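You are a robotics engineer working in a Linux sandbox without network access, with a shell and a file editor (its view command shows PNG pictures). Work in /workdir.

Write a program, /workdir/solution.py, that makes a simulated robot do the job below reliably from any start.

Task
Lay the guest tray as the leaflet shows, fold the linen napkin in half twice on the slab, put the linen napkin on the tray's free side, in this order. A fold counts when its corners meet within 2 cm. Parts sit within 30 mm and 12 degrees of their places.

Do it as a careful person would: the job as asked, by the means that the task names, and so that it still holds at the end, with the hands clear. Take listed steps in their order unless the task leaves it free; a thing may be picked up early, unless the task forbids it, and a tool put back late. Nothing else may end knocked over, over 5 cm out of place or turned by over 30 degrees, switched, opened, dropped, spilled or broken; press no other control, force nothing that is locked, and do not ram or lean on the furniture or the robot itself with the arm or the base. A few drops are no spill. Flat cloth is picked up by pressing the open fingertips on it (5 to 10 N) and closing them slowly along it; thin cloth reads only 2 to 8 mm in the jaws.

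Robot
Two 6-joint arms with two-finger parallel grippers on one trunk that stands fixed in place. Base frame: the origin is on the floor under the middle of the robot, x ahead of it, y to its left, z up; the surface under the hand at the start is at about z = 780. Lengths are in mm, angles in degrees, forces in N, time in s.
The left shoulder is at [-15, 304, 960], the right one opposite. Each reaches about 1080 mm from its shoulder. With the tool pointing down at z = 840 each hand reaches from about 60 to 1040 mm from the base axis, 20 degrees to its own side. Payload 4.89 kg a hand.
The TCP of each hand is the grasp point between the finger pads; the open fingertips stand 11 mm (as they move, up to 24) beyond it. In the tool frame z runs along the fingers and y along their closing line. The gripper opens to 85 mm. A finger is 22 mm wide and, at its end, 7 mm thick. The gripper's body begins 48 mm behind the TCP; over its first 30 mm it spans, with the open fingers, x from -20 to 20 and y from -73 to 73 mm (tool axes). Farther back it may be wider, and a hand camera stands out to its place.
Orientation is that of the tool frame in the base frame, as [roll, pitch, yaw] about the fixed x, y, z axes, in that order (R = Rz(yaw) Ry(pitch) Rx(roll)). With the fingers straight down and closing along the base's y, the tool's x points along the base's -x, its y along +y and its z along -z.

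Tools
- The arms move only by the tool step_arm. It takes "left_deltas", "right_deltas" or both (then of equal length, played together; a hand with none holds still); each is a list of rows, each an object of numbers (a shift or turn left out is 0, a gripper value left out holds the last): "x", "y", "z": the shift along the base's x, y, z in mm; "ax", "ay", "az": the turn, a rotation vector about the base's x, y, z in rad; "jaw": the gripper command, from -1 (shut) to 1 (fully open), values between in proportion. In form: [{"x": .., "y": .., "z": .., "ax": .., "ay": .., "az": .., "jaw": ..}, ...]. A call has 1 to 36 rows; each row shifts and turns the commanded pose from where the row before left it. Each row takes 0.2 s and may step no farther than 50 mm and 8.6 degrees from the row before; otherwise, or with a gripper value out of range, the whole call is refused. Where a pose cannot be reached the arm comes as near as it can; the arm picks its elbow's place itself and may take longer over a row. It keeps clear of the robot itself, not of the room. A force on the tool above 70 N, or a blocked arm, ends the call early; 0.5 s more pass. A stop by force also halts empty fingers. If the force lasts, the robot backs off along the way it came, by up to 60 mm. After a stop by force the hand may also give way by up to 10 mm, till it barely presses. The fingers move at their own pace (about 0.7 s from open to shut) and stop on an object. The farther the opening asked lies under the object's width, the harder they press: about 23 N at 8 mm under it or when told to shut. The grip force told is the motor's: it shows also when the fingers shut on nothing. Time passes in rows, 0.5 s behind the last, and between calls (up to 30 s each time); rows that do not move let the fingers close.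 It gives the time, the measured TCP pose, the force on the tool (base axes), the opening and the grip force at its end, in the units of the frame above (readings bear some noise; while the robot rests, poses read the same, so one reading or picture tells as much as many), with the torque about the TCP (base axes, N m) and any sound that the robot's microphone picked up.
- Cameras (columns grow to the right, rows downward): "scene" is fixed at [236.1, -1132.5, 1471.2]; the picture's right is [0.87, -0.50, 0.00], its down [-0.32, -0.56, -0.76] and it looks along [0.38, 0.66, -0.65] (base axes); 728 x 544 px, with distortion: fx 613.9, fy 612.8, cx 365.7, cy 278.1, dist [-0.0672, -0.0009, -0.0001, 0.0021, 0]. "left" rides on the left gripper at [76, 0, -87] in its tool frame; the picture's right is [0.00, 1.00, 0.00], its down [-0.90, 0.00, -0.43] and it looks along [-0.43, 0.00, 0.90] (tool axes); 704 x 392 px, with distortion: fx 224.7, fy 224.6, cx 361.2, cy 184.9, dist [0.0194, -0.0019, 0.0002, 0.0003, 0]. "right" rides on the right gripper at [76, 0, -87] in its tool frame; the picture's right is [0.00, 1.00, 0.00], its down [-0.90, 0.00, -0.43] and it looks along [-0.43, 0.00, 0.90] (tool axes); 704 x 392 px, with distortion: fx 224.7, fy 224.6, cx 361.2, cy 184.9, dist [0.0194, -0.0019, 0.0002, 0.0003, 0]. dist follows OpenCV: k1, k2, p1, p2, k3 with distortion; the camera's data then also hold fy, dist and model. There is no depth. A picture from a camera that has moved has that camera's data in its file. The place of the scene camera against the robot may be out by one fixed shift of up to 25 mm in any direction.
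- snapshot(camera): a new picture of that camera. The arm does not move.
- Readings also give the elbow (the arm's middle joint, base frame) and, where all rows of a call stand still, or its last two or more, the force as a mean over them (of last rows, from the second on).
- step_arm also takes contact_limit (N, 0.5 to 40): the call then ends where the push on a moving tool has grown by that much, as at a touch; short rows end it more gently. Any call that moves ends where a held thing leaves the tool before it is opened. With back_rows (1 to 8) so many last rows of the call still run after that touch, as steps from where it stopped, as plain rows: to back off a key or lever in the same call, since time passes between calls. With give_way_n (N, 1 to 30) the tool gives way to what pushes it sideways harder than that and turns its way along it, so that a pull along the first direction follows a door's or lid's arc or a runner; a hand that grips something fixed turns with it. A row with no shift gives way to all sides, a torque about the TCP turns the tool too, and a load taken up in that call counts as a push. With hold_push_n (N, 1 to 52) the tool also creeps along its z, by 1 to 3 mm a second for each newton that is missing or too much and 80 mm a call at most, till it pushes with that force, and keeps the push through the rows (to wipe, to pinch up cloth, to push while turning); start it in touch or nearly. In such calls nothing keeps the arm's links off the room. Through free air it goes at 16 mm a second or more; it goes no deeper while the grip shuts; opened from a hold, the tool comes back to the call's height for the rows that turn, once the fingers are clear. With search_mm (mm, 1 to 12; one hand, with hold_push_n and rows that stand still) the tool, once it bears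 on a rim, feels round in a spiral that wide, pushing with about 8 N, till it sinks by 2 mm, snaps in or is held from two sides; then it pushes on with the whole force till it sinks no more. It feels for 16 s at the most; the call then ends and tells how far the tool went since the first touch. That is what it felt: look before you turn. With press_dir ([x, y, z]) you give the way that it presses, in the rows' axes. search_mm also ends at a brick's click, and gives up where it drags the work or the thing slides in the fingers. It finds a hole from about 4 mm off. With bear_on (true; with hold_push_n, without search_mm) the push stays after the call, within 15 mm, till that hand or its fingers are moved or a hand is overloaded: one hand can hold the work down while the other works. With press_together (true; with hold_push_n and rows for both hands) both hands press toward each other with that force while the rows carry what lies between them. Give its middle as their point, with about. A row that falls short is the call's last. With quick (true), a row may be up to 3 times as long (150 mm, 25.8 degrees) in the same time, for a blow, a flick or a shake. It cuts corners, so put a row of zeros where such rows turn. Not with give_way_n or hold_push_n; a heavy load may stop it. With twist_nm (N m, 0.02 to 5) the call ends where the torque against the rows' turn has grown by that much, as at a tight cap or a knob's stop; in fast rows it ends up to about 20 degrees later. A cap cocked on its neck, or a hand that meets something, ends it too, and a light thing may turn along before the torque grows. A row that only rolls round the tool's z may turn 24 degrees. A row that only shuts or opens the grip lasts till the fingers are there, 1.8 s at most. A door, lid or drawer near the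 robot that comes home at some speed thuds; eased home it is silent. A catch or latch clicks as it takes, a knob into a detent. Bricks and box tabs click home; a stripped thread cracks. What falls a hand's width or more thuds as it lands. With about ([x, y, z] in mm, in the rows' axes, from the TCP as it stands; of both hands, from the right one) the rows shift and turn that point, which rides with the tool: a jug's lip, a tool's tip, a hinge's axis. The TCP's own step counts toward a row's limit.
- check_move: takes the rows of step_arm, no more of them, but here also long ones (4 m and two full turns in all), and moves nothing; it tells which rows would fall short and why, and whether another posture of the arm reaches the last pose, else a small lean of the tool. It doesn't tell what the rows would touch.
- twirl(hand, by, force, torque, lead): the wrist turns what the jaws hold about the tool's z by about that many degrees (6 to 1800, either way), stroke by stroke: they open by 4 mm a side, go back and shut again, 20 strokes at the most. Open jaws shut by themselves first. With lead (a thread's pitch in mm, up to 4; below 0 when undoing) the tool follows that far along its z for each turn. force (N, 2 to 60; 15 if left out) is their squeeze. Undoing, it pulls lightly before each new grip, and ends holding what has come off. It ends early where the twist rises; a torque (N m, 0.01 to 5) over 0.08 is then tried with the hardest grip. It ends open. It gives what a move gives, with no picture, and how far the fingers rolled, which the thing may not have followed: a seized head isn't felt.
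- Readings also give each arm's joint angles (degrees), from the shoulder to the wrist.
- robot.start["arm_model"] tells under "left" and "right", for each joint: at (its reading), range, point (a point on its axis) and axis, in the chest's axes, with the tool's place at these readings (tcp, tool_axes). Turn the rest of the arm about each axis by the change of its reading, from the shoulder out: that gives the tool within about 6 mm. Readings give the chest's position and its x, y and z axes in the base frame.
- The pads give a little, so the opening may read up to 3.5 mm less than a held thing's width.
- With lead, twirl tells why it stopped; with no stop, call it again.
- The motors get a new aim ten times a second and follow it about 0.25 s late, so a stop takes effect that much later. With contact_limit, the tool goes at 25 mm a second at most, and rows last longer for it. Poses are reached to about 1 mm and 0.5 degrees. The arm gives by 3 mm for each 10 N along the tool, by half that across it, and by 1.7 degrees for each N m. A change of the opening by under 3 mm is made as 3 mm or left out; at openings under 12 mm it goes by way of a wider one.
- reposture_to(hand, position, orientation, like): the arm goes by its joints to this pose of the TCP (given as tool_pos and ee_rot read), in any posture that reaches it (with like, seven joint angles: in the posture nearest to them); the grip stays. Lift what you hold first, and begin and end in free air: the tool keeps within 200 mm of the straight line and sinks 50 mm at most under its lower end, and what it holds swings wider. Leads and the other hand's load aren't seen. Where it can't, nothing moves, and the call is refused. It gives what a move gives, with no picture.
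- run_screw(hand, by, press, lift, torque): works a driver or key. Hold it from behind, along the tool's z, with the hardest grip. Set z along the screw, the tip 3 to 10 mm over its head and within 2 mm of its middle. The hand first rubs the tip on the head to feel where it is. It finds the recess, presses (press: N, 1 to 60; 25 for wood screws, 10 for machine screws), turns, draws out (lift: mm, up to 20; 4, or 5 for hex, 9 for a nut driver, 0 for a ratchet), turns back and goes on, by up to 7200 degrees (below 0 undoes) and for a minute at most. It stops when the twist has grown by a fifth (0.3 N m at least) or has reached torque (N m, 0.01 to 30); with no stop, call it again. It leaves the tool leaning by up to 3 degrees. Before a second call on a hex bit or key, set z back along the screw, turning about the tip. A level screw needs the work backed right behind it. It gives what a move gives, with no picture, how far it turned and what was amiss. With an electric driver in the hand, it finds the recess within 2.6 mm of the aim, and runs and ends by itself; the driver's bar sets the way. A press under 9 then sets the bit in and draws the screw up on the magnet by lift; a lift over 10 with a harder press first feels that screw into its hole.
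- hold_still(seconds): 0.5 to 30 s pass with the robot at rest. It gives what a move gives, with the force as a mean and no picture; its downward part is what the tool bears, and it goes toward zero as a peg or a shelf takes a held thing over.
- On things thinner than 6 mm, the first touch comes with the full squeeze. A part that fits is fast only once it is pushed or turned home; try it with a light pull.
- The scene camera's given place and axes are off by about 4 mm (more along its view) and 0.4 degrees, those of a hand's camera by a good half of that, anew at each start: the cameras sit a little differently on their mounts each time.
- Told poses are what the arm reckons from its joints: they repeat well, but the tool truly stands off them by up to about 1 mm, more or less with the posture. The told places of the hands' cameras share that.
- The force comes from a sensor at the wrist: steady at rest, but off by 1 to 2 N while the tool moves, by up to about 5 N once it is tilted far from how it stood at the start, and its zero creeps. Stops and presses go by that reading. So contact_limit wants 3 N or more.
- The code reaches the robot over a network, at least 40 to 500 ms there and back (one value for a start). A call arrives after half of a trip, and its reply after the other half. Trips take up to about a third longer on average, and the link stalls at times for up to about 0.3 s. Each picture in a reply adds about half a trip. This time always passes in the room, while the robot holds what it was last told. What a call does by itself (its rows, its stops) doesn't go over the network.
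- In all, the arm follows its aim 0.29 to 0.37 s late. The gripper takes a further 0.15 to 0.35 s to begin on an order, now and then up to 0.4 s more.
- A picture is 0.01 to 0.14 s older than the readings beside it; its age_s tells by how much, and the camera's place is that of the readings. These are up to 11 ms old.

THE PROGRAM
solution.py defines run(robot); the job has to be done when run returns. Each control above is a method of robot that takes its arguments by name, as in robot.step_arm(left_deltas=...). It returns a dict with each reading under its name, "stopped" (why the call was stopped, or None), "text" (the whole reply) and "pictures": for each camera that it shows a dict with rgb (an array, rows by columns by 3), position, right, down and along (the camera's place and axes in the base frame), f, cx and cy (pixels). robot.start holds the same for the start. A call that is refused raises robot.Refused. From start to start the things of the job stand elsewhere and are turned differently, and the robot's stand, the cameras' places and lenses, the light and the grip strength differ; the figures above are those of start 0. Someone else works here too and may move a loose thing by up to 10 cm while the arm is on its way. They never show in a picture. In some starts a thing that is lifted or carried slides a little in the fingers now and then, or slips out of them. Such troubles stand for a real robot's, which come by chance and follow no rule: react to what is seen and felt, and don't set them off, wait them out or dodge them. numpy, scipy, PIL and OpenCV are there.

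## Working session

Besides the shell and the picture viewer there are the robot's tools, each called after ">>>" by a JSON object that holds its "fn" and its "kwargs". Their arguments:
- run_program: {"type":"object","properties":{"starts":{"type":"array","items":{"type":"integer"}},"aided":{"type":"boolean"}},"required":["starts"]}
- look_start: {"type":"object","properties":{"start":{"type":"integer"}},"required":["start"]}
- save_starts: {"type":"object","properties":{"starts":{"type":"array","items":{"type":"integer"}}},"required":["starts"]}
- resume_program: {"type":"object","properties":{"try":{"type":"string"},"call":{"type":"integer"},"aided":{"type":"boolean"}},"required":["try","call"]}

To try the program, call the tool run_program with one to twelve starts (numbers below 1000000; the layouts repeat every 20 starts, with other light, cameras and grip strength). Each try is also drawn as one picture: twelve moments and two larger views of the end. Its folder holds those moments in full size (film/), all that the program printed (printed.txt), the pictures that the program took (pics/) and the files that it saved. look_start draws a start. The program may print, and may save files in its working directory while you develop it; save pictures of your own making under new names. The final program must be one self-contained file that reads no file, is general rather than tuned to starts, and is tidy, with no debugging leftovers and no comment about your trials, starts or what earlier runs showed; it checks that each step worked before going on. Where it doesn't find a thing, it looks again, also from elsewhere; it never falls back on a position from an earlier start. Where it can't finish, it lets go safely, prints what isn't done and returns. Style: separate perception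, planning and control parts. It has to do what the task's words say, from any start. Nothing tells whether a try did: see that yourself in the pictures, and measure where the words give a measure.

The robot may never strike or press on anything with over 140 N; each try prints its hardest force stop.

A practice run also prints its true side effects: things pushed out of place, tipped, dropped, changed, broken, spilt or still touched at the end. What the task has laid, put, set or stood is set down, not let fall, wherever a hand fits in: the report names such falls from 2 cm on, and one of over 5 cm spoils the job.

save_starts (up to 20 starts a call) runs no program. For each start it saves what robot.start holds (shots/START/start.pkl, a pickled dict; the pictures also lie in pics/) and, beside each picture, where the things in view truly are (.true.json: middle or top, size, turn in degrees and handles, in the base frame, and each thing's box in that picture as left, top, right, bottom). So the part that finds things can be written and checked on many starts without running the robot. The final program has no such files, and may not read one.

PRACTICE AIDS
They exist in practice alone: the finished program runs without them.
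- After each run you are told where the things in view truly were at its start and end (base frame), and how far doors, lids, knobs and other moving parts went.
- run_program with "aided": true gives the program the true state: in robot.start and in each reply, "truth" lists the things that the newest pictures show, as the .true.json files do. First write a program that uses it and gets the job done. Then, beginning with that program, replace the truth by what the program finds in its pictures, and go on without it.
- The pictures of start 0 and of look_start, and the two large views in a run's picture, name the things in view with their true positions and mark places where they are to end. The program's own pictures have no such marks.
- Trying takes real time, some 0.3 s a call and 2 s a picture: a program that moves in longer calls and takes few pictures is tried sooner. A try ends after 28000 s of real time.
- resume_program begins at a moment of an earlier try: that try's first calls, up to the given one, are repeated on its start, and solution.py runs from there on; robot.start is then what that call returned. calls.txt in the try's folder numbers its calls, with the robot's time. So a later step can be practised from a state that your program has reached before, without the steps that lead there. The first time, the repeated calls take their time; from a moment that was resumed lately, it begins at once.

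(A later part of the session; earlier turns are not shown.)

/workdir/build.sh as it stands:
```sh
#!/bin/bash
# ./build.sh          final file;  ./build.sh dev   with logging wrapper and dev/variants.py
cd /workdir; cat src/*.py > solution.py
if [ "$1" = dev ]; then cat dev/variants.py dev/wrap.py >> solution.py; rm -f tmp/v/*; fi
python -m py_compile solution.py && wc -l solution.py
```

```bash
cd /workdir && cat src/e_cloth_plan.py src/f_control.py
```

```text
# ---------------------------------------------------------------- planning: the napkin

NAPKIN = 265.0
STYLE, UNPINCH, CARRY_STYLE, TILT, SKEW = "across", True, "radial", 35, 0


def bench_of(tray):
    """The middle of the slab's stretch left of the tray, which both hands reach."""
    return np.array([max(tray.xy[0] + 10, 545), tray.xy[1] + 460])


def corners_of(box, half):
    return np.array([box.point(*(half * signs)) for signs in ((1, 1), (-1, 1), (-1, -1), (1, -1))])


@dataclass
class Drape:
    """Pinch cloth, lift it, turn it and lay it down, so that it trails behind the hands.

    grips holds each hand's (x, y, yaw). The cloth lies toward `tail` from them and hangs down by
    `hang`. It is laid by moving toward `heading`, dragged by `drag`, until the hands are at `end`.
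    With a `tilt`, a single hand holds the ridge that it has pinched aslant while the cloth hangs.
    """
    grips: dict
    tail: float
    end: np.ndarray
    heading: float
    hang: float
    drag: float
    opening: float = 40
    height: float = 40
    pitch: float = 10
    tilt: float = 0
    floor: float = SLAB

    @property
    def middle(self):
        return np.mean([grip[:2] for grip in self.grips.values()], 0)

    def poses(self, xy, z, turned, stretch=0.0, laid=0.0, tilted=1.0, opening=0.0):
        turn = turned * wrap(self.heading + 180 - self.tail)
        frame = Thing("napkin", xy, turn)
        lean = (self.tilt * tilted * (1 - laid) * towards(self.tail + turn + 90)
                - self.pitch * laid * towards(self.heading))
        poses = {}
        for hand, (x, y, yaw) in self.grips.items():
            offset = (x, y) - self.middle
            point = frame.point(*(offset + stretch / 2 * offset / max(length(offset), 1)))
            poses[hand] = within_reach(hand, lambda more: tip_pose(
                point, z, yaw + turn + self.tilt * laid, lean + more, opening), point)
        return poses

    def hover(self, z):
        return self.poses(self.middle, z, 0, tilted=0, opening=self.opening)

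    def lifting(self, stretch=0.0):
        top = self.floor + self.hang + self.height
        above = self.middle - np.sign(self.tilt) * 55 * towards(self.tail + 90)
        start = self.end - (self.hang + self.drag + 20) * towards(self.heading)
        return [self.poses(self.middle, SLAB + 60, 0, stretch, tilted=0.3),
                self.poses(above, SLAB + 0.7 * (top - SLAB), 0, stretch, tilted=0.8)] + [
            self.poses(above + (start - above) * share, top, share, stretch) for share in (0, 0.33, 0.67, 1)]

    def laying(self, stretch=0.0):
        heights = self.hang * np.array([1, 0.92, 0.62, 0.25, 0])
        backs = heights + self.drag * np.array([1, 0.3, 0, 0, 0]) - [0, 0, 12, 12, 0]
        return [self.poses(self.end - back * towards(self.heading), self.floor + z, 1, stretch, laid)
                for back, z, laid in zip(backs, heights + [12, 0, 0, 0, 7], (0, 0.1, 0.5, 0.9, 1))]

    def merit(self, things):
        """The least room on the way, up to what is ample, less a little for turning and leaning."""
        first = self.hover(SLAB + 5)
        room = min(room_at(first, things, self.opening), 20)
        for poses in self.lifting() + self.laying() if room > 0 else ():
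            room = min(room, room_at(poses, things, 0))
        awkward = sum(abs(p[3]) / 60 + length(p[4:]) / 2 for p in first.values())
        askew = abs(wrap(self.heading, 180)) / 10 * (len(first) - 1)
        return room, room - awkward - askew - abs(wrap(self.heading + 180 - self.tail)) / 30


def best_drape(drapes, things):
    """The best of the drapes, with each hand either way round; None if there is no room for any."""
    options = []
    for drape in drapes:
        for flips in product((0, 180), repeat=len(drape.grips)):
            grips = {hand: (x, y, unwound(hand, pose((x, y), SLAB, yaw + flip))[3])
                     for (hand, (x, y, yaw)), flip in zip(drape.grips.items(), flips)}
            room, merit = replace(drape, grips=grips).merit(things)
            if room > 0:
                options.append((merit, replace(drape, grips=grips)))
    return max(options, key=lambda option: option[0])[1] if options else None


def tip_grip(tip, partner=None):
    """Where and how a tip of the cloth is pinched."""
    if STYLE == "edge" and partner is not None:
        along = bearing(partner.xy - tip.xy)
        return (*(tip.xy + 45 * towards(along) + 15 * towards(along + 90 * np.sign(wrap(tip.inward - along)))), along + 90)
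    if STYLE in ("radial", "edge"):
        return (*(tip.xy + 40 * towards(tip.inward)), tip.inward)
    return (*(tip.xy + (35 if STYLE == "deep" else 15) * towards(tip.inward)), tip.inward + 90)


def plan_hang(tips, bench, things):
    """Lift the cloth by the first tip that a hand can take, and draw it out on the bench."""
    for tip in tips:
        drape = best_drape([Drape({hand: tip_grip(tip)}, tip.inward, bench + end, heading, 345, 25, height=100)
                            for hand in HANDS for end, heading in (((-100, 85), 125), ((-100, -105), -125))], things)
        if drape:
            return drape
    raise Failure("the napkin is out of reach")


def two_handed(first, second, tails, centre, hang, drag):
    """Drapes with the two grips, that leave the middle of what hangs near the centre."""
    return [Drape(dict(zip(hands, (first, second))), tail, centre + hang / 2 * towards(heading), heading, hang, drag)
            for hands in (HANDS, HANDS[::-1]) for tail in tails for heading in (0, 180, -25, 25, 155, 205)
            if abs(wrap(heading + 180 - tail)) < 100]


def plan_spread(seen, anchor, bench, things):
    """Lift the cloth by the anchor tip and the next along a hem, or else by the farthest tip."""
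    tips = [tip for tip in seen.tips() if length(tip.xy - anchor.xy) > 140]
    hems = [tip for tip in tips if abs(length(tip.xy - anchor.xy) - NAPKIN + 10) < 35 and seen.bulge(anchor, tip) < 22]
    hems.sort(key=lambda tip: seen.bulge(anchor, tip))
    for tip in hems or sorted(tips, key=lambda tip: -length(tip.xy - anchor.xy))[:2]:
        across = bearing(tip.xy - anchor.xy) + 90
        body = (seen.centre - anchor.xy) @ towards(across)
        tails = [across + turn for turn, sign in ((0, 1), (180, -1)) if sign * body > -20]
        grips = (tip_grip(anchor, tip), tip_grip(tip, anchor)) if hems else (tip_grip(anchor), tip_grip(tip))
        drape = best_drape(two_handed(*grips, tails, bench, 240 if hems else 185, 45), things)
        if drape:
            return drape
    return None


def plan_first_fold(box, half, smooth_side, bench, things):
    """Lift the middle line by its ends and lay both halves down together, the smoother one below."""
    drapes = []
    for axis in (0, 1):
        line = box.turn + 90 * axis
        grips = [(*(box.xy + sign * (half[axis] - 18) * towards(line)), line + 90) for sign in (1, -1)]
        drapes += two_handed(*grips, [line + 90, line - 90], bench, 112, 40)
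    return (best_drape([d for d in drapes if abs(wrap(d.tail - smooth_side)) > 120], things)
            or best_drape(drapes, things))


def plan_second_fold(box, half, spine_side, bench, things):
    """Lift the middle of the first crease, so that the four corners hang together, and lay them down."""
    outward = box.turn + 90 * np.sign(wrap(spine_side - box.turn))
    xy = box.xy + (half[1] - 8) * towards(outward)
    return best_drape([Drape({hand: (*xy, outward + sign * SKEW)}, outward - 90 * sign, bench + (0, -120), -90, 160, 135,
                             opening=82, pitch=15, tilt=sign * TILT)
                       for hand in HANDS for sign in (1, -1)], things)


def plan_serving(box, half, closed, tray, things):
    """Lift the folded napkin by its closed corner and lay it along the free side's diagonal."""
    corner = min(corners_of(box, half), key=lambda xy: length(xy - closed))
    tail = bearing(box.xy - corner)
    inset = 32 if CARRY_STYLE == "radial" else 12
    grip = (*(corner + inset * towards(tail)), tail + (0 if CARRY_STYLE == "radial" else 90))
    heading, reach = tray.turn + 45, length(box.xy - corner)
    end = tray.point(*FREE_SIDE) + (reach - inset) * towards(heading)
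    return best_drape([Drape({hand: grip}, tail, end, heading, 2 * reach - inset - 5, 40, opening=70 if CARRY_STYLE == "radial" else 50,
                             height=85, floor=TRAY_FLOOR) for hand in HANDS], things)


# ---------------------------------------------------------------- control

def jaw(opening):
    return float(np.clip(opening / 42.5 - 1, -1, 1))


def row(shift=(0, 0, 0), turn=(0, 0, 0)):
    return dict(zip(("x", "y", "z", "ax", "ay", "az"), map(float, (*shift, *turn))))


class Arms:
    """Both arms, with their latest readings."""

    def __init__(self, robot):
        self.robot, self.readings = robot, robot.start
        self.camera_offsets = {hand: np.zeros(3) for hand in HANDS}

    def pose(self, hand):
        axes = Rotation.from_euler("xyz", self.readings[f"{hand}_ee_rot"], degrees=True).as_matrix()
        lean = np.degrees(np.arccos(np.clip(-axes[2, 2], -1, 1))) * towards(bearing(axes[:, 2]))
        yaw = -bearing(tool_axes(pose((0, 0), 0, 0, lean)).T @ axes[:, 0])
        joints = self.readings[f"{hand}_joint angles"]
        wound = SIDES[hand] * (joints[6] - joints[0])
        return np.r_[self.readings[f"{hand}_tool_pos"], wound + wrap(yaw - wound), lean]

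    def poses(self):
        return {hand: self.pose(hand) for hand in HANDS}

    def opening(self, hand):
        return self.readings[f"{hand}_width"]

    def look(self, hand):
        picture = self.robot.snapshot(camera=hand)["pictures"][hand]
        return View(picture, self.pose(hand), self.opening(hand), self.camera_offsets[hand])

    def send(self, rows, **options):
        """Play the hands' rows; False if something stopped them."""
        for first in range(0, len(next(iter(rows.values()))), 36):
            self.readings = self.robot.step_arm(**{f"{hand}_deltas": rows[hand][first:first + 36] for hand in rows},
                                                **options)
            if self.readings["stopped"]:
                return False
        return True

    def move(self, paths, step=40, opening=None, **options):
        """Take the hands through their poses together; False if they did not get to the last."""
        cut = in_steps([[self.pose(hand), *path] for hand, path in paths.items()], step, 8)
        rows = {hand: [row(b[:3] - a[:3], Rotation.from_matrix(tool_axes(b) @ tool_axes(a).T).as_rotvec())
                       for a, b in zip(poses, poses[1:])] for hand, poses in zip(paths, cut)}
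        for hand in paths if opening is not None else ():
            rows[hand][0]["jaw"] = jaw(opening)
        return self.send(rows, **options) and all(
            length(self.pose(hand)[:3] - path[-1][:3]) < 8 for hand, path in paths.items())

    def grip(self, hands, opening):
        self.send({hand: [{"jaw": jaw(opening)}] for hand in hands})

    def withdraw(self, hands, distance=0.0):
        """Draw the fingers back along themselves, then up to the travelling level."""
        backs = {hand: drawn_back(self.pose(hand), distance) for hand in hands}
        self.move({hand: [p, at_level(p, max(p[2], TRAVEL_LEVEL))] for hand, p in backs.items()}, step=25)

    def travel(self, goals, things, opening=85):
        """Bring empty hands to their poses, and a hand that has none to rest."""
        resting = {hand: resting_pose(hand) for hand in HANDS if hand not in goals}
        paths, room = transit(self.poses(), goals | resting, things, opening)
        if room < 4 and resting and goals:
            self.move(transit(self.poses(), resting, things, opening)[0])
            paths, room = transit(self.poses(), goals, things, opening)
        return self.move(paths, opening=opening)

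    def pinch(self, hands, opening, force):
        """Press the open fingertips on cloth and close them along it; True if all hold some."""
        openings = [opening] * 5 + list(np.linspace(opening, 14, 2 + int(opening / 5.5))[1:]) + [0] * 5
        self.send({hand: [{"jaw": jaw(w)} for w in openings] for hand in hands}, hold_push_n=force)
        self.send({hand: [row(0.33 * force * UP)] + [row()] * 3 for hand in hands})
        return self.holding(hands)

    def holding(self, hands):
        return all(self.opening(hand) > 0.8 for hand in hands)

    def smooth(self, shifts, opening, force):
        """Press the shut fingertips on cloth and open them along it, while the hands shift."""
        count = int(opening / 7)
        self.send({hand: [row()] * 3 + [dict(row(at_height(shift / count, 0.0)), jaw=jaw(w))
                                        for w in np.linspace(14, opening, count)] + [row()] * 4
                   for hand, shift in shifts.items()}, hold_push_n=force)
```

```bash
cd /workdir && cat src/g_tray.py src/h_napkin.py dev/variants.py dev/wrap.py
```

```text
# ---------------------------------------------------------------- the job: laying the tray

CONVINCING = {"tray": 0.5, "leaflet": 0.4, "cup": 0.55, "creamer": 0.35, "saucer": 0.4, "tea cake": 0.4, "rice cake": 0.4}
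SYMMETRY = {"cup": 360, "creamer": 360, "saucer": 1, "tea cake": 180, "rice cake": 180}
# Where the camera looks for things, from the middle of the tray.
SEARCH_SPOTS = ([(40, 280), (230, -180), (-40, -360)], [(0, 0), (260, 220), (-110, 400), (380, -330)])


class Table:
    """What stands where on the slab, kept up to date by looking."""

    def __init__(self, arms):
        self.arms, self.known, self.overviews = arms, {}, {}

    @property
    def tray(self):
        return self.known["tray"]

    def things(self, but=None):
        return [thing for name, thing in self.known.items() if name != but]

    def look_at(self, xy, distance, hand=None, **manner):
        hand = hand or ("left" if xy[1] > -30 else "right")
        self.arms.travel({hand: viewpoint(hand, np.asarray(xy, float), distance, **manner)}, self.things())
        return self.arms.look(hand)

    def find_tray(self):
        spots = [self.tray.xy] if "tray" in self.known else []
        for spot in spots + [np.array(p) for p in ((500, -310), (500, 0), (500, -620), (750, -310), (500, 310))]:
            for rough in find([self.look_at(spot, 540, ahead=0.22)], "tray", spot, (160, 220))[:1]:
                self.known["tray"] = rough
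                if rough.score > 0.25 and self.confirm_tray():
                    return
        raise Failure("the tray is not to be seen")

    def confirm_tray(self):
        tray = refine([self.look_at(self.tray.xy, 420, ahead=0.2)], self.tray)
        if tray.score > 0.35 and length(tray.xy - self.tray.xy) < 25:
            self.known["tray"], self.known["surroundings"] = tray, replace(tray, kind="surroundings")
        return self.tray is tray

    def find_leaflet(self):
        for aside in (20, 180, -140):
            self.arms.travel({"right": pose(self.tray.xy + (90, aside), SLAB + 340, 0, (45, 0))}, self.things())
            found = find([self.arms.look("right")], "leaflet", self.tray.xy + (320, aside + 30), (110, 160))
            if found and found[0].score > CONVINCING["leaflet"]:
                self.known["leaflet"] = found[0]
                return

    def on_tray(self, xy, margin=0.0):
        return (abs(self.tray.local(xy)) < np.array([216, 152]) + margin).all(-1)

    def is_slab(self, xy):
        """Whether points lie on the stretch of slab round the tray, where the job's things can be."""
        bounds = [thing for thing in self.things() if thing.kind in ("leaflet", "surroundings")]
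        return (clearance(at_height(xy, SLAB + 10), bounds) > 8) & (xy[..., 0] > self.tray.xy[0] - 260)

    def foot_at(self, xy, name):
        """The height of what a part at this point stands on."""
        feet = [thing.foot + BEARS[thing.kind] for thing in self.things(name)
                if "cake" in name and thing.kind in BEARS and length(thing.xy - xy) < 35]
        return max(feet + [TRAY_FLOOR if self.on_tray(xy) else SLAB])

    def is_taken(self, thing, name):
        """Whether another known thing stands where this one was seen."""
        others = [t for t in self.things(name) if t.kind in POSTS and not ("cake" in name and t.kind in BEARS)]
        return clearance(at_height(thing.xy, SLAB + 10), others) < 5

    def candidates(self, view, name, middle, extent, foot):
        kind = name.rstrip(" 12")
        feet = (SLAB, TRAY_FLOOR) if kind == "saucer" else (foot,)
        found = [thing for foot in feet for thing in find([view], kind, middle, extent, foot, self.is_slab)]
        found = [refine([view], replace(thing, foot=self.foot_at(thing.xy, name))) for thing in found
                 if kind != "saucer" or self.on_tray(thing.xy) == (thing.foot > SLAB)]
        return sorted((thing for thing in found if not self.is_taken(thing, name)), key=lambda thing: -thing.score)

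    def examine(self, name, guess):
        """Look closely for a part where it is thought to be; True if it is there or near."""
        for _ in range(2):
            view = self.look_at(guess.xy, 230 + guess.foot - SLAB)
            found = self.candidates(view, name, guess.xy, 125, guess.foot)
            if not found or found[0].score < 0.7 * CONVINCING[guess.kind]:
                return False
            off, guess = length(found[0].xy - guess.xy), found[0]
            if off < 35:
                break
        if guess.score < CONVINCING[guess.kind]:
            return False
        if guess.kind == "cup":
            guess.turn = handle_turn(view, guess)[0]
        self.known[name] = guess
        return True

    def overview(self, spot):
        key = tuple(np.round(spot))
        if key not in self.overviews:
            self.overviews[key] = self.look_at(spot, 430, ahead=0.2)
        return self.overviews[key]

    def search(self, name, *spots):
        """Look over the slab from more and more places until the thing is found."""
        self.known.pop(name, None)
        for group in [spots] + [self.tray.xy + offsets for offsets in SEARCH_SPOTS]:
            if name == "napkin":
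                found = [napkin_silhouette(self.overview(spot), spot, 300, allowed=self.is_slab) for spot in group]
                if any(found):
                    self.known[name] = Thing(name, max(filter(None, found), key=lambda seen: seen.area).centre)
                    return
                continue
            found = [thing for spot in group for thing in self.candidates(self.overview(spot), name, spot, (200, 260), SLAB)]
            for thing in sorted(found, key=lambda thing: -thing.score)[:3]:
                if thing.score > 0.7 * CONVINCING[thing.kind] and self.examine(name, thing):
                    return
        raise Failure(f"the {name} is not to be seen")

    def locate(self, name, *spots):
        self.overviews.clear()
        if not any(self.examine(name, replace(self.known[name], xy=spot, foot=self.foot_at(spot, name))) for spot in spots):
            self.search(name, *spots)

    def calibrate(self, hand, thing):
        """See a thing from two opposite sides: half the difference is the camera's offset on its mount."""
        first, second = (refine([self.look_at(thing.xy, 240, hand, yaw=yaw * SIDES[hand])], thing) for yaw in (90, -90))
        if min(first.score, second.score) > 0.5:
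            self.arms.camera_offsets[hand] += at_height(second.xy - first.xy, 0.0) / 2 @ tool_axes(self.arms.pose(hand))
        return replace(thing, xy=(first.xy + second.xy) / 2)

    def survey(self):
        self.find_tray()
        self.find_leaflet()
        self.search("napkin")
        self.search("saucer")
        for hand in HANDS:
            self.known["saucer"] = self.calibrate(hand, self.known["saucer"])
        for name in ("cup 1", "cup 2", "creamer", "tea cake", "rice cake"):
            self.search(name)
        cups = sorted((self.known["cup 1"], self.known["cup 2"]), key=lambda cup: self.tray.local(cup.xy)[0])
        self.known["cup 1"], self.known["cup 2"] = cups


def goal_of(table, name):
    """Where the leaflet wants a part; the cakes go on the middle of what bears them."""
    place, turn = LEAFLET[name]
    xy = table.known[STANDS_ON[name]].xy if name in STANDS_ON else table.tray.point(*place)
    return Thing(table.known[name].kind, xy, table.tray.turn + turn, table.foot_at(xy, name))


def is_laid(table, name, distance, angle):
    thing, goal = table.known[name], goal_of(table, name)
    return length(thing.xy - goal.xy) < distance and abs(wrap(thing.turn - goal.turn, SYMMETRY[thing.kind])) < angle


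def carry_part(arms, table, name):
    """One try at taking a part to its place. Returns the points near which it should now be."""
    thing, goal, things = table.known[name], goal_of(table, name), table.things(name)
    grip = GRIPS[thing.kind]
    hand, (grasp, *way, release) = plan_carry(thing, goal, things)
    arms.travel({hand: raised(drawn_back(grasp, grip.slide), 58)}, table.things(), grip.wide)
    seen = refine([arms.look(hand)], thing)
    if seen.score < 0.25 or length(seen.xy - thing.xy) > 10:
        return [thing.xy]
    grasp, way[0] = (shifted(p, at_height(seen.xy - thing.xy, 0.0)) for p in (grasp, way[0]))

    def is_held():
        return grip.thickness[0] < arms.opening(hand) < grip.thickness[1]

    def let_go(opening):
        arms.grip([hand], opening)
        arms.withdraw([hand], grip.slide)

    if arms.move({hand: [drawn_back(grasp, grip.slide), grasp]}, step=5, contact_limit=6):
        arms.grip([hand], 0)
    if not is_held() or abs(arms.opening(hand) - grip.wide) < 4:
        let_go(grip.wide)
        return [thing.xy]
    arms.move({hand: way}, step=32)
    if not is_held():
        lost = arms.pose(hand)[:2] + thing.xy - grasp[:2]
        let_go(grip.wide)
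        return [lost, thing.xy]
    if arms.move({hand: [way[-1], raised(release, 12)]}, step=5, contact_limit=5):
        arms.move({hand: [raised(release, -8)]}, step=2, contact_limit=4)
    let_go(grip.loose)
    return [goal.xy]


def lay_part(arms, table, name):
    for attempt in range(7):
        if is_laid(table, name, *((12, 6) if attempt < 3 else (22, 10))):
            return
        if not table.confirm_tray():
            table.find_tray()
        table.locate(name, *carry_part(arms, table, name))
    if not is_laid(table, name, 28, 12):
        raise Failure(f"the {name} is not in its place")


# ---------------------------------------------------------------- the job: the napkin

class Napkin:
    """Spreads, folds and serves the napkin, and looks at it after every move."""

    def __init__(self, arms, table):
        self.arms, self.table = arms, table
        self.bench = bench_of(table.tray)
        self.seen, self.last, self.bias = None, None, np.zeros(2)

    @property
    def things(self):
        return self.table.things("napkin")

    def look(self, xy, distance=400, **manner):
        for _ in range(3):
            foot = TRAY_FLOOR if self.table.on_tray(xy) else SLAB
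            view = self.table.look_at(xy, distance, **({"ahead": 0.17} | manner))
            seen = napkin_silhouette(view, xy, 300, foot, self.table.is_slab)
            if seen and seen.whole:
                break
            if not seen:
                self.table.overviews.clear()
                self.table.search("napkin", xy)
            xy, distance = seen.centre if seen else self.table.known["napkin"].xy, 470
        if not seen:
            raise Failure("the napkin is not to be seen")
        self.seen, self.table.known["napkin"] = seen, Thing("napkin", seen.centre)
        return seen

    def measure(self):
        """The napkin's rectangle from two opposite sides, which cancels the camera's offset."""
        (first, half), (second, other_half) = (self.look(self.seen.centre, 380, hand="left", yaw=yaw).rectangle()
                                               for yaw in (90, -90))
        turn = first.turn + wrap(second.turn - first.turn, 90) / 2
        return replace(first, xy=(first.xy + second.xy) / 2, turn=turn), (half + other_half) / 2

    def perform(self, drape, stretch=False, force=7):
        """Carry out a drape and look at the outcome; False if the cloth was not held throughout."""
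        arms, hands = self.arms, list(drape.grips)

        def follow(way, **options):
            return arms.move({hand: [poses[hand] for poses in way] for hand in hands}, **options)

        arms.travel(drape.hover(SLAB + 70), self.things, drape.opening)
        follow([drape.hover(SLAB + 5)], step=20)
        held, more = arms.pinch(hands, drape.opening, force), -25.0 * stretch
        if held:
            follow(drape.lifting(more), step=30)
            held = arms.holding(hands)
        if held and stretch:
            follow(drape.lifting(200)[-1:], step=1.6, contact_limit=3.5)
            tips = [drawn_back(arms.pose(hand), -finger_reach(0))[:2] for hand in hands]
            more = length(tips[0] - tips[1]) - 2 * length(drape.grips["left"][:2] - drape.middle) - 8
            follow(drape.lifting(more)[-1:])
        aloft = any(arms.holding([hand]) and arms.pose(hand)[2] > SLAB + 60 for hand in hands)
        if aloft:
            follow(drape.laying(more), step=22)
            held = held and arms.holding(hands)
        self.release(drape, aloft and held)
        self.last = drape if aloft else self.last
        self.look(drape.end - drape.hang / 2 * towards(drape.heading) if aloft else self.seen.centre)
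        return held

    def release(self, drape, laid):
        hands = list(drape.grips)
        if UNPINCH and laid and drape.hang > 170:
            shifts = {}
            for hand in hands:
                p = self.arms.pose(hand)
                closing, outward = towards(p[3] + 90), towards(bearing(p[:2] - drape.end + drape.hang / 2 * towards(drape.heading)))
                shifts[hand] = 25 * closing * np.clip(1.5 * (closing @ outward), -1, 1)
            self.arms.move({hand: [tip_pose(drawn_back(self.arms.pose(hand), -24)[:2], SLAB + 4, self.arms.pose(hand)[3])] for hand in hands})
            self.arms.smooth(shifts, 50, 5)
        else:
            self.arms.grip(hands, 30)
        self.arms.withdraw(hands, 35)

    def is_flat(self):
        if self.seen.area < 0.88 * NAPKIN ** 2:
            return False
        box, half = self.seen.rectangle()
        return half[1] > NAPKIN / 2 - 9 and self.seen.gaps(corners_of(box, half)).max() < 24

    def tips_toward(self, direction):
        return sorted(self.seen.tips(), key=lambda tip: tip.angle / 3 - tip.xy @ towards(direction))

    def spread(self):
        """Hang the napkin by tips until it lies open: what trails behind a drape is a true corner."""
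        spreads = 0
        for _ in range(9):
            on_bench = self.last and length(self.seen.centre - self.bench) < 200
            if on_bench and self.is_flat():
                return
            drape = None
            if on_bench and spreads < 4:
                drape = plan_spread(self.seen, self.tips_toward(self.last.heading + 180)[0], self.bench, self.things)
            spreads = spreads + 1 if drape else 0
            if drape:
                self.perform(drape, stretch=True)
            else:
                self.perform(plan_hang(self.tips_toward(90), self.bench, self.things))
        if not self.is_flat():
            raise Failure("the napkin does not lie open")

    def fold_once(self):
        drape = plan_first_fold(*self.measure(), self.last.heading + 180, self.bench, self.things)
        return drape and self.perform(drape)

    def fold_again(self):
        drape = plan_second_fold(*self.measure(), self.last.heading, self.bench, self.things)
        return drape and self.perform(drape, force=9)

    def serve(self):
        drape = plan_serving(*self.seen.rectangle(), self.last.end, self.table.tray, self.things)
        return drape and self.perform(drape, force=9)


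def run(robot):
    arms = Arms(robot)
    table = Table(arms)
    try:
        table.survey()
        for name in LEAFLET:
            lay_part(arms, table, name)
        napkin = Napkin(arms, table)
        napkin.look(table.known["napkin"].xy, 360)
        napkin.spread()
        if not (napkin.fold_once() and napkin.fold_again() and napkin.serve()):
            raise Failure("the napkin is not on the tray")
    except (Failure, robot.Refused) as trouble:
        print(f"Not finished: {trouble}")
    arms.travel({}, table.things())
VARIANTS = [dict(STYLE=s, UNPINCH=u, CARRY_STYLE=c) for u, c in ((True, 'radial'), (False, 'across'), (True, 'across')) for s in ('across', 'deep', 'radial', 'edge')]


# ================= development wrapper (never in the final file)
import pickle, os, time, traceback
np.set_printoptions(precision=1, suppress=True, linewidth=250)
_log = open('log.txt', 'w', buffering=1); _S = {'n': 0, 'truth': [], 'clock': 0, 'tag': '', 'ev': []}
def L(*a): print(f"[{_S['clock']:.0f}]", *a, file=_log)
def _nap():
    n = [t for t in _S['truth'] if t['name'] == 'linen napkin']
    return np.array(n[0]['own_corners']).round().astype(int).tolist() if n else None
class _Robot:
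    def __init__(s, r): s.r = r; s.start = r.start; s.Refused = r.Refused; s.last = r.start
    def _seen(s, r):
        _S['clock'] = r.get('clock', _S['clock']); _S['truth'] = r.get('truth') or _S['truth']; return r
    def step_arm(s, **k):
        r = s._seen(s.r.step_arm(**k)); s.last = r
        hs = [h for h in HANDS if h + '_deltas' in k]
        _S['ev'].append((_S['clock'], _S['tag'], {h: (r[h + '_tool_pos'], r[h + '_ee_rot'], r[h + '_width']) for h in hs}, _nap()))
        if r['stopped'] and 'as was asked' not in r['stopped']: L('STOPPED', r['stopped'][:150])
        for l in r['text'].split('\n'):
            if 'short by' in l or 'sound' in l.lower() or 'microphone' in l: L('TEXT', l[:200])
        return r
    def snapshot(s, camera):
        r = s._seen(s.r.snapshot(camera=camera)); _S['n'] += 1
        pickle.dump((r['pictures'][camera], r.get('truth'), {k: v for k, v in s.last.items() if k.startswith(camera)}), open(f"p{_S['n']:03d}_{camera}_{_S['tag'].replace(' ', '_')}.pkl", 'wb'))
        return r
def _hook(owner, name, before=None, after=None, tag=None):
    f = owner[name] if isinstance(owner, dict) else getattr(owner, name)
    def g(*a, **k):
        old = _S['tag']
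        if tag: _S['tag'] = tag(*a) if callable(tag) else tag
        if before: before(*a, **k)
        try: r = f(*a, **k)
        finally: _S['tag'] = old
        if after: after(r, *a, **k)
        return r
    owner.__setitem__(name, g) if isinstance(owner, dict) else setattr(owner, name, g)
_NAME = {'tray': 'guest tray', 'cup': 'teacup', 'creamer': 'creamer', 'saucer': 'tea saucer', 'tea cake': 'wrapped tea cake', 'rice cake': 'wrapped rice cake', 'leaflet': 'leaflet'}
def _err(f):
    out = []
    for t in _S['truth']:
        if t['name'] != _NAME.get(f.kind): continue
        c = np.array(t['centre'][:2]); y = t['yaw']
        if f.kind == 'cup': c = c - 13.5 * towards(y)
        if f.kind == 'creamer': y -= 90
        if f.kind == 'leaflet': c = c - 96 * towards(y + 90)
        out.append((length(c - f.xy), f"err {f.xy - c} {wrap(f.turn - y, 360 if f.kind in ('cup', 'creamer') else 180):.0f} tilt {t.get('tilt')}"))
    return f'{f.xy} {f.turn:.0f} s{f.score:.2f} ' + (min(out)[1] if out else '')
G = globals()
_hook(Table, 'examine', after=lambda r, s, n, g: L('examine', n, r, _err(s.known[n]) if r else g.xy))
_hook(Table, 'confirm_tray', after=lambda r, s: L('tray', r, _err(s.tray)), tag='tray')
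_hook(Table, 'find_leaflet', after=lambda r, s: L('leaflet', _err(s.known['leaflet']) if 'leaflet' in s.known else None), tag='leaflet')
_hook(Table, 'search', before=lambda s, n, *a: L('search', n), tag='search')
_hook(G, 'refine', after=lambda r, v, t: L('  pre', _err(r), 'moved', length(r.xy - t.xy).round(1)) if _S['tag'].startswith('carry') else None)
_hook(Table, 'calibrate', after=lambda r, s, h, t: L('calibrated', h, s.arms.camera_offsets[h], _err(r)))
_hook(G, 'plan_carry', after=lambda r, *a: L('  plan', r[0], r[1][0], r[1][-1], len(r[1])))
_hook(G, 'carry_part', before=lambda a, t, n: L('carry', n), tag=lambda a, t, n: 'carry ' + n)
_hook(G, 'lay_part', tag=lambda a, t, n: n, after=lambda r, a, t, n: L('LAID', n, t.tray.local(t.known[n].xy), round(wrap(t.known[n].turn - t.tray.turn))))
_hook(G, 'transit', after=lambda r, *a: L('  transit room', round(r[1]), {h: p[-1] for h, p in r[0].items()}) if r[1] < 4 else None)
def _moved(r, s, paths, *a, **k):
    e = max(length(s.pose(h)[:3] - p[-1][:3]) for h, p in paths.items())
    if 'contact_limit' in k: L('    guarded', r, [(s.pose(h)[:3] - p[-1][:3]).round(1).tolist() for h, p in paths.items()], [s.opening(h) for h in paths])
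    elif e > 3: L('    off', round(e, 1), r, {h: (s.pose(h) - p[-1]).round(1).tolist() for h, p in paths.items()})
_hook(Arms, 'move', after=_moved)
_hook(Arms, 'pinch', after=lambda r, s, hs, *a: L('  pinch', [s.opening(h) for h in hs], _nap()))
_hook(Napkin, 'release', before=lambda s, d, ok: L('  laid', ok, [s.arms.opening(h) for h in d.grips], _nap()), after=lambda r, s, d, ok: L('  free', _nap()))
def _drape(s, d, **k):
    L('DRAPE', _S['tag'], {h: np.array(g).round().tolist() for h, g in d.grips.items()}, 'tail', round(d.tail), 'end', d.end, 'head', round(d.heading), 'hang', round(d.hang), 'room', np.array(d.merit(s.things)))
    _S['ev'].append((_S['clock'], 'DRAPE', _S['n'], _S['tag'], d.__dict__.copy()))
_hook(Napkin, 'perform', before=_drape)
def _looked(r, s, *a, **k):
    try: b, h = r.rectangle(); x = f'rect {b.xy} {b.turn:.1f} {2 * h} gaps {r.gaps(corners_of(b, h))}'
    except Exception: x = ''
    L('  seen', _S['n'], f'area {r.area / 265 ** 2:.2f}', r.whole, x, _nap())
_hook(Napkin, 'look', after=_looked)
for _n in ('spread', 'fold_once', 'fold_again', 'serve'): _hook(Napkin, _n, tag=_n, after=lambda r, s, n=_n: L('DONE', n, r, _nap()))
_run = run
def run(robot):
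    start = os.path.basename(os.getcwd())
    for i in range(1000):
        try: os.close(os.open(f'/workdir/tmp/v/{i}', os.O_CREAT | os.O_EXCL)); break
        except (FileExistsError): pass
        except OSError: i = 0; break
    v = VARIANTS[i % len(VARIANTS)]; G.update(v); L('variant', i, v, start)
    try: _run(_Robot(robot))
    except Exception: L(traceback.format_exc()); print('crash', traceback.format_exc()[-300:])
    pickle.dump(_S['ev'], open('events.pkl', 'wb')); L('END cpu', round(time.process_time()))
```

```bash
cd /workdir && sed -i 's/"creamer": 0.35, "saucer": 0.4,/"creamer": 0.42, "saucer": 0.5,/' src/g_tray.py && ./build.sh dev
```

```text
1329 solution.py
```

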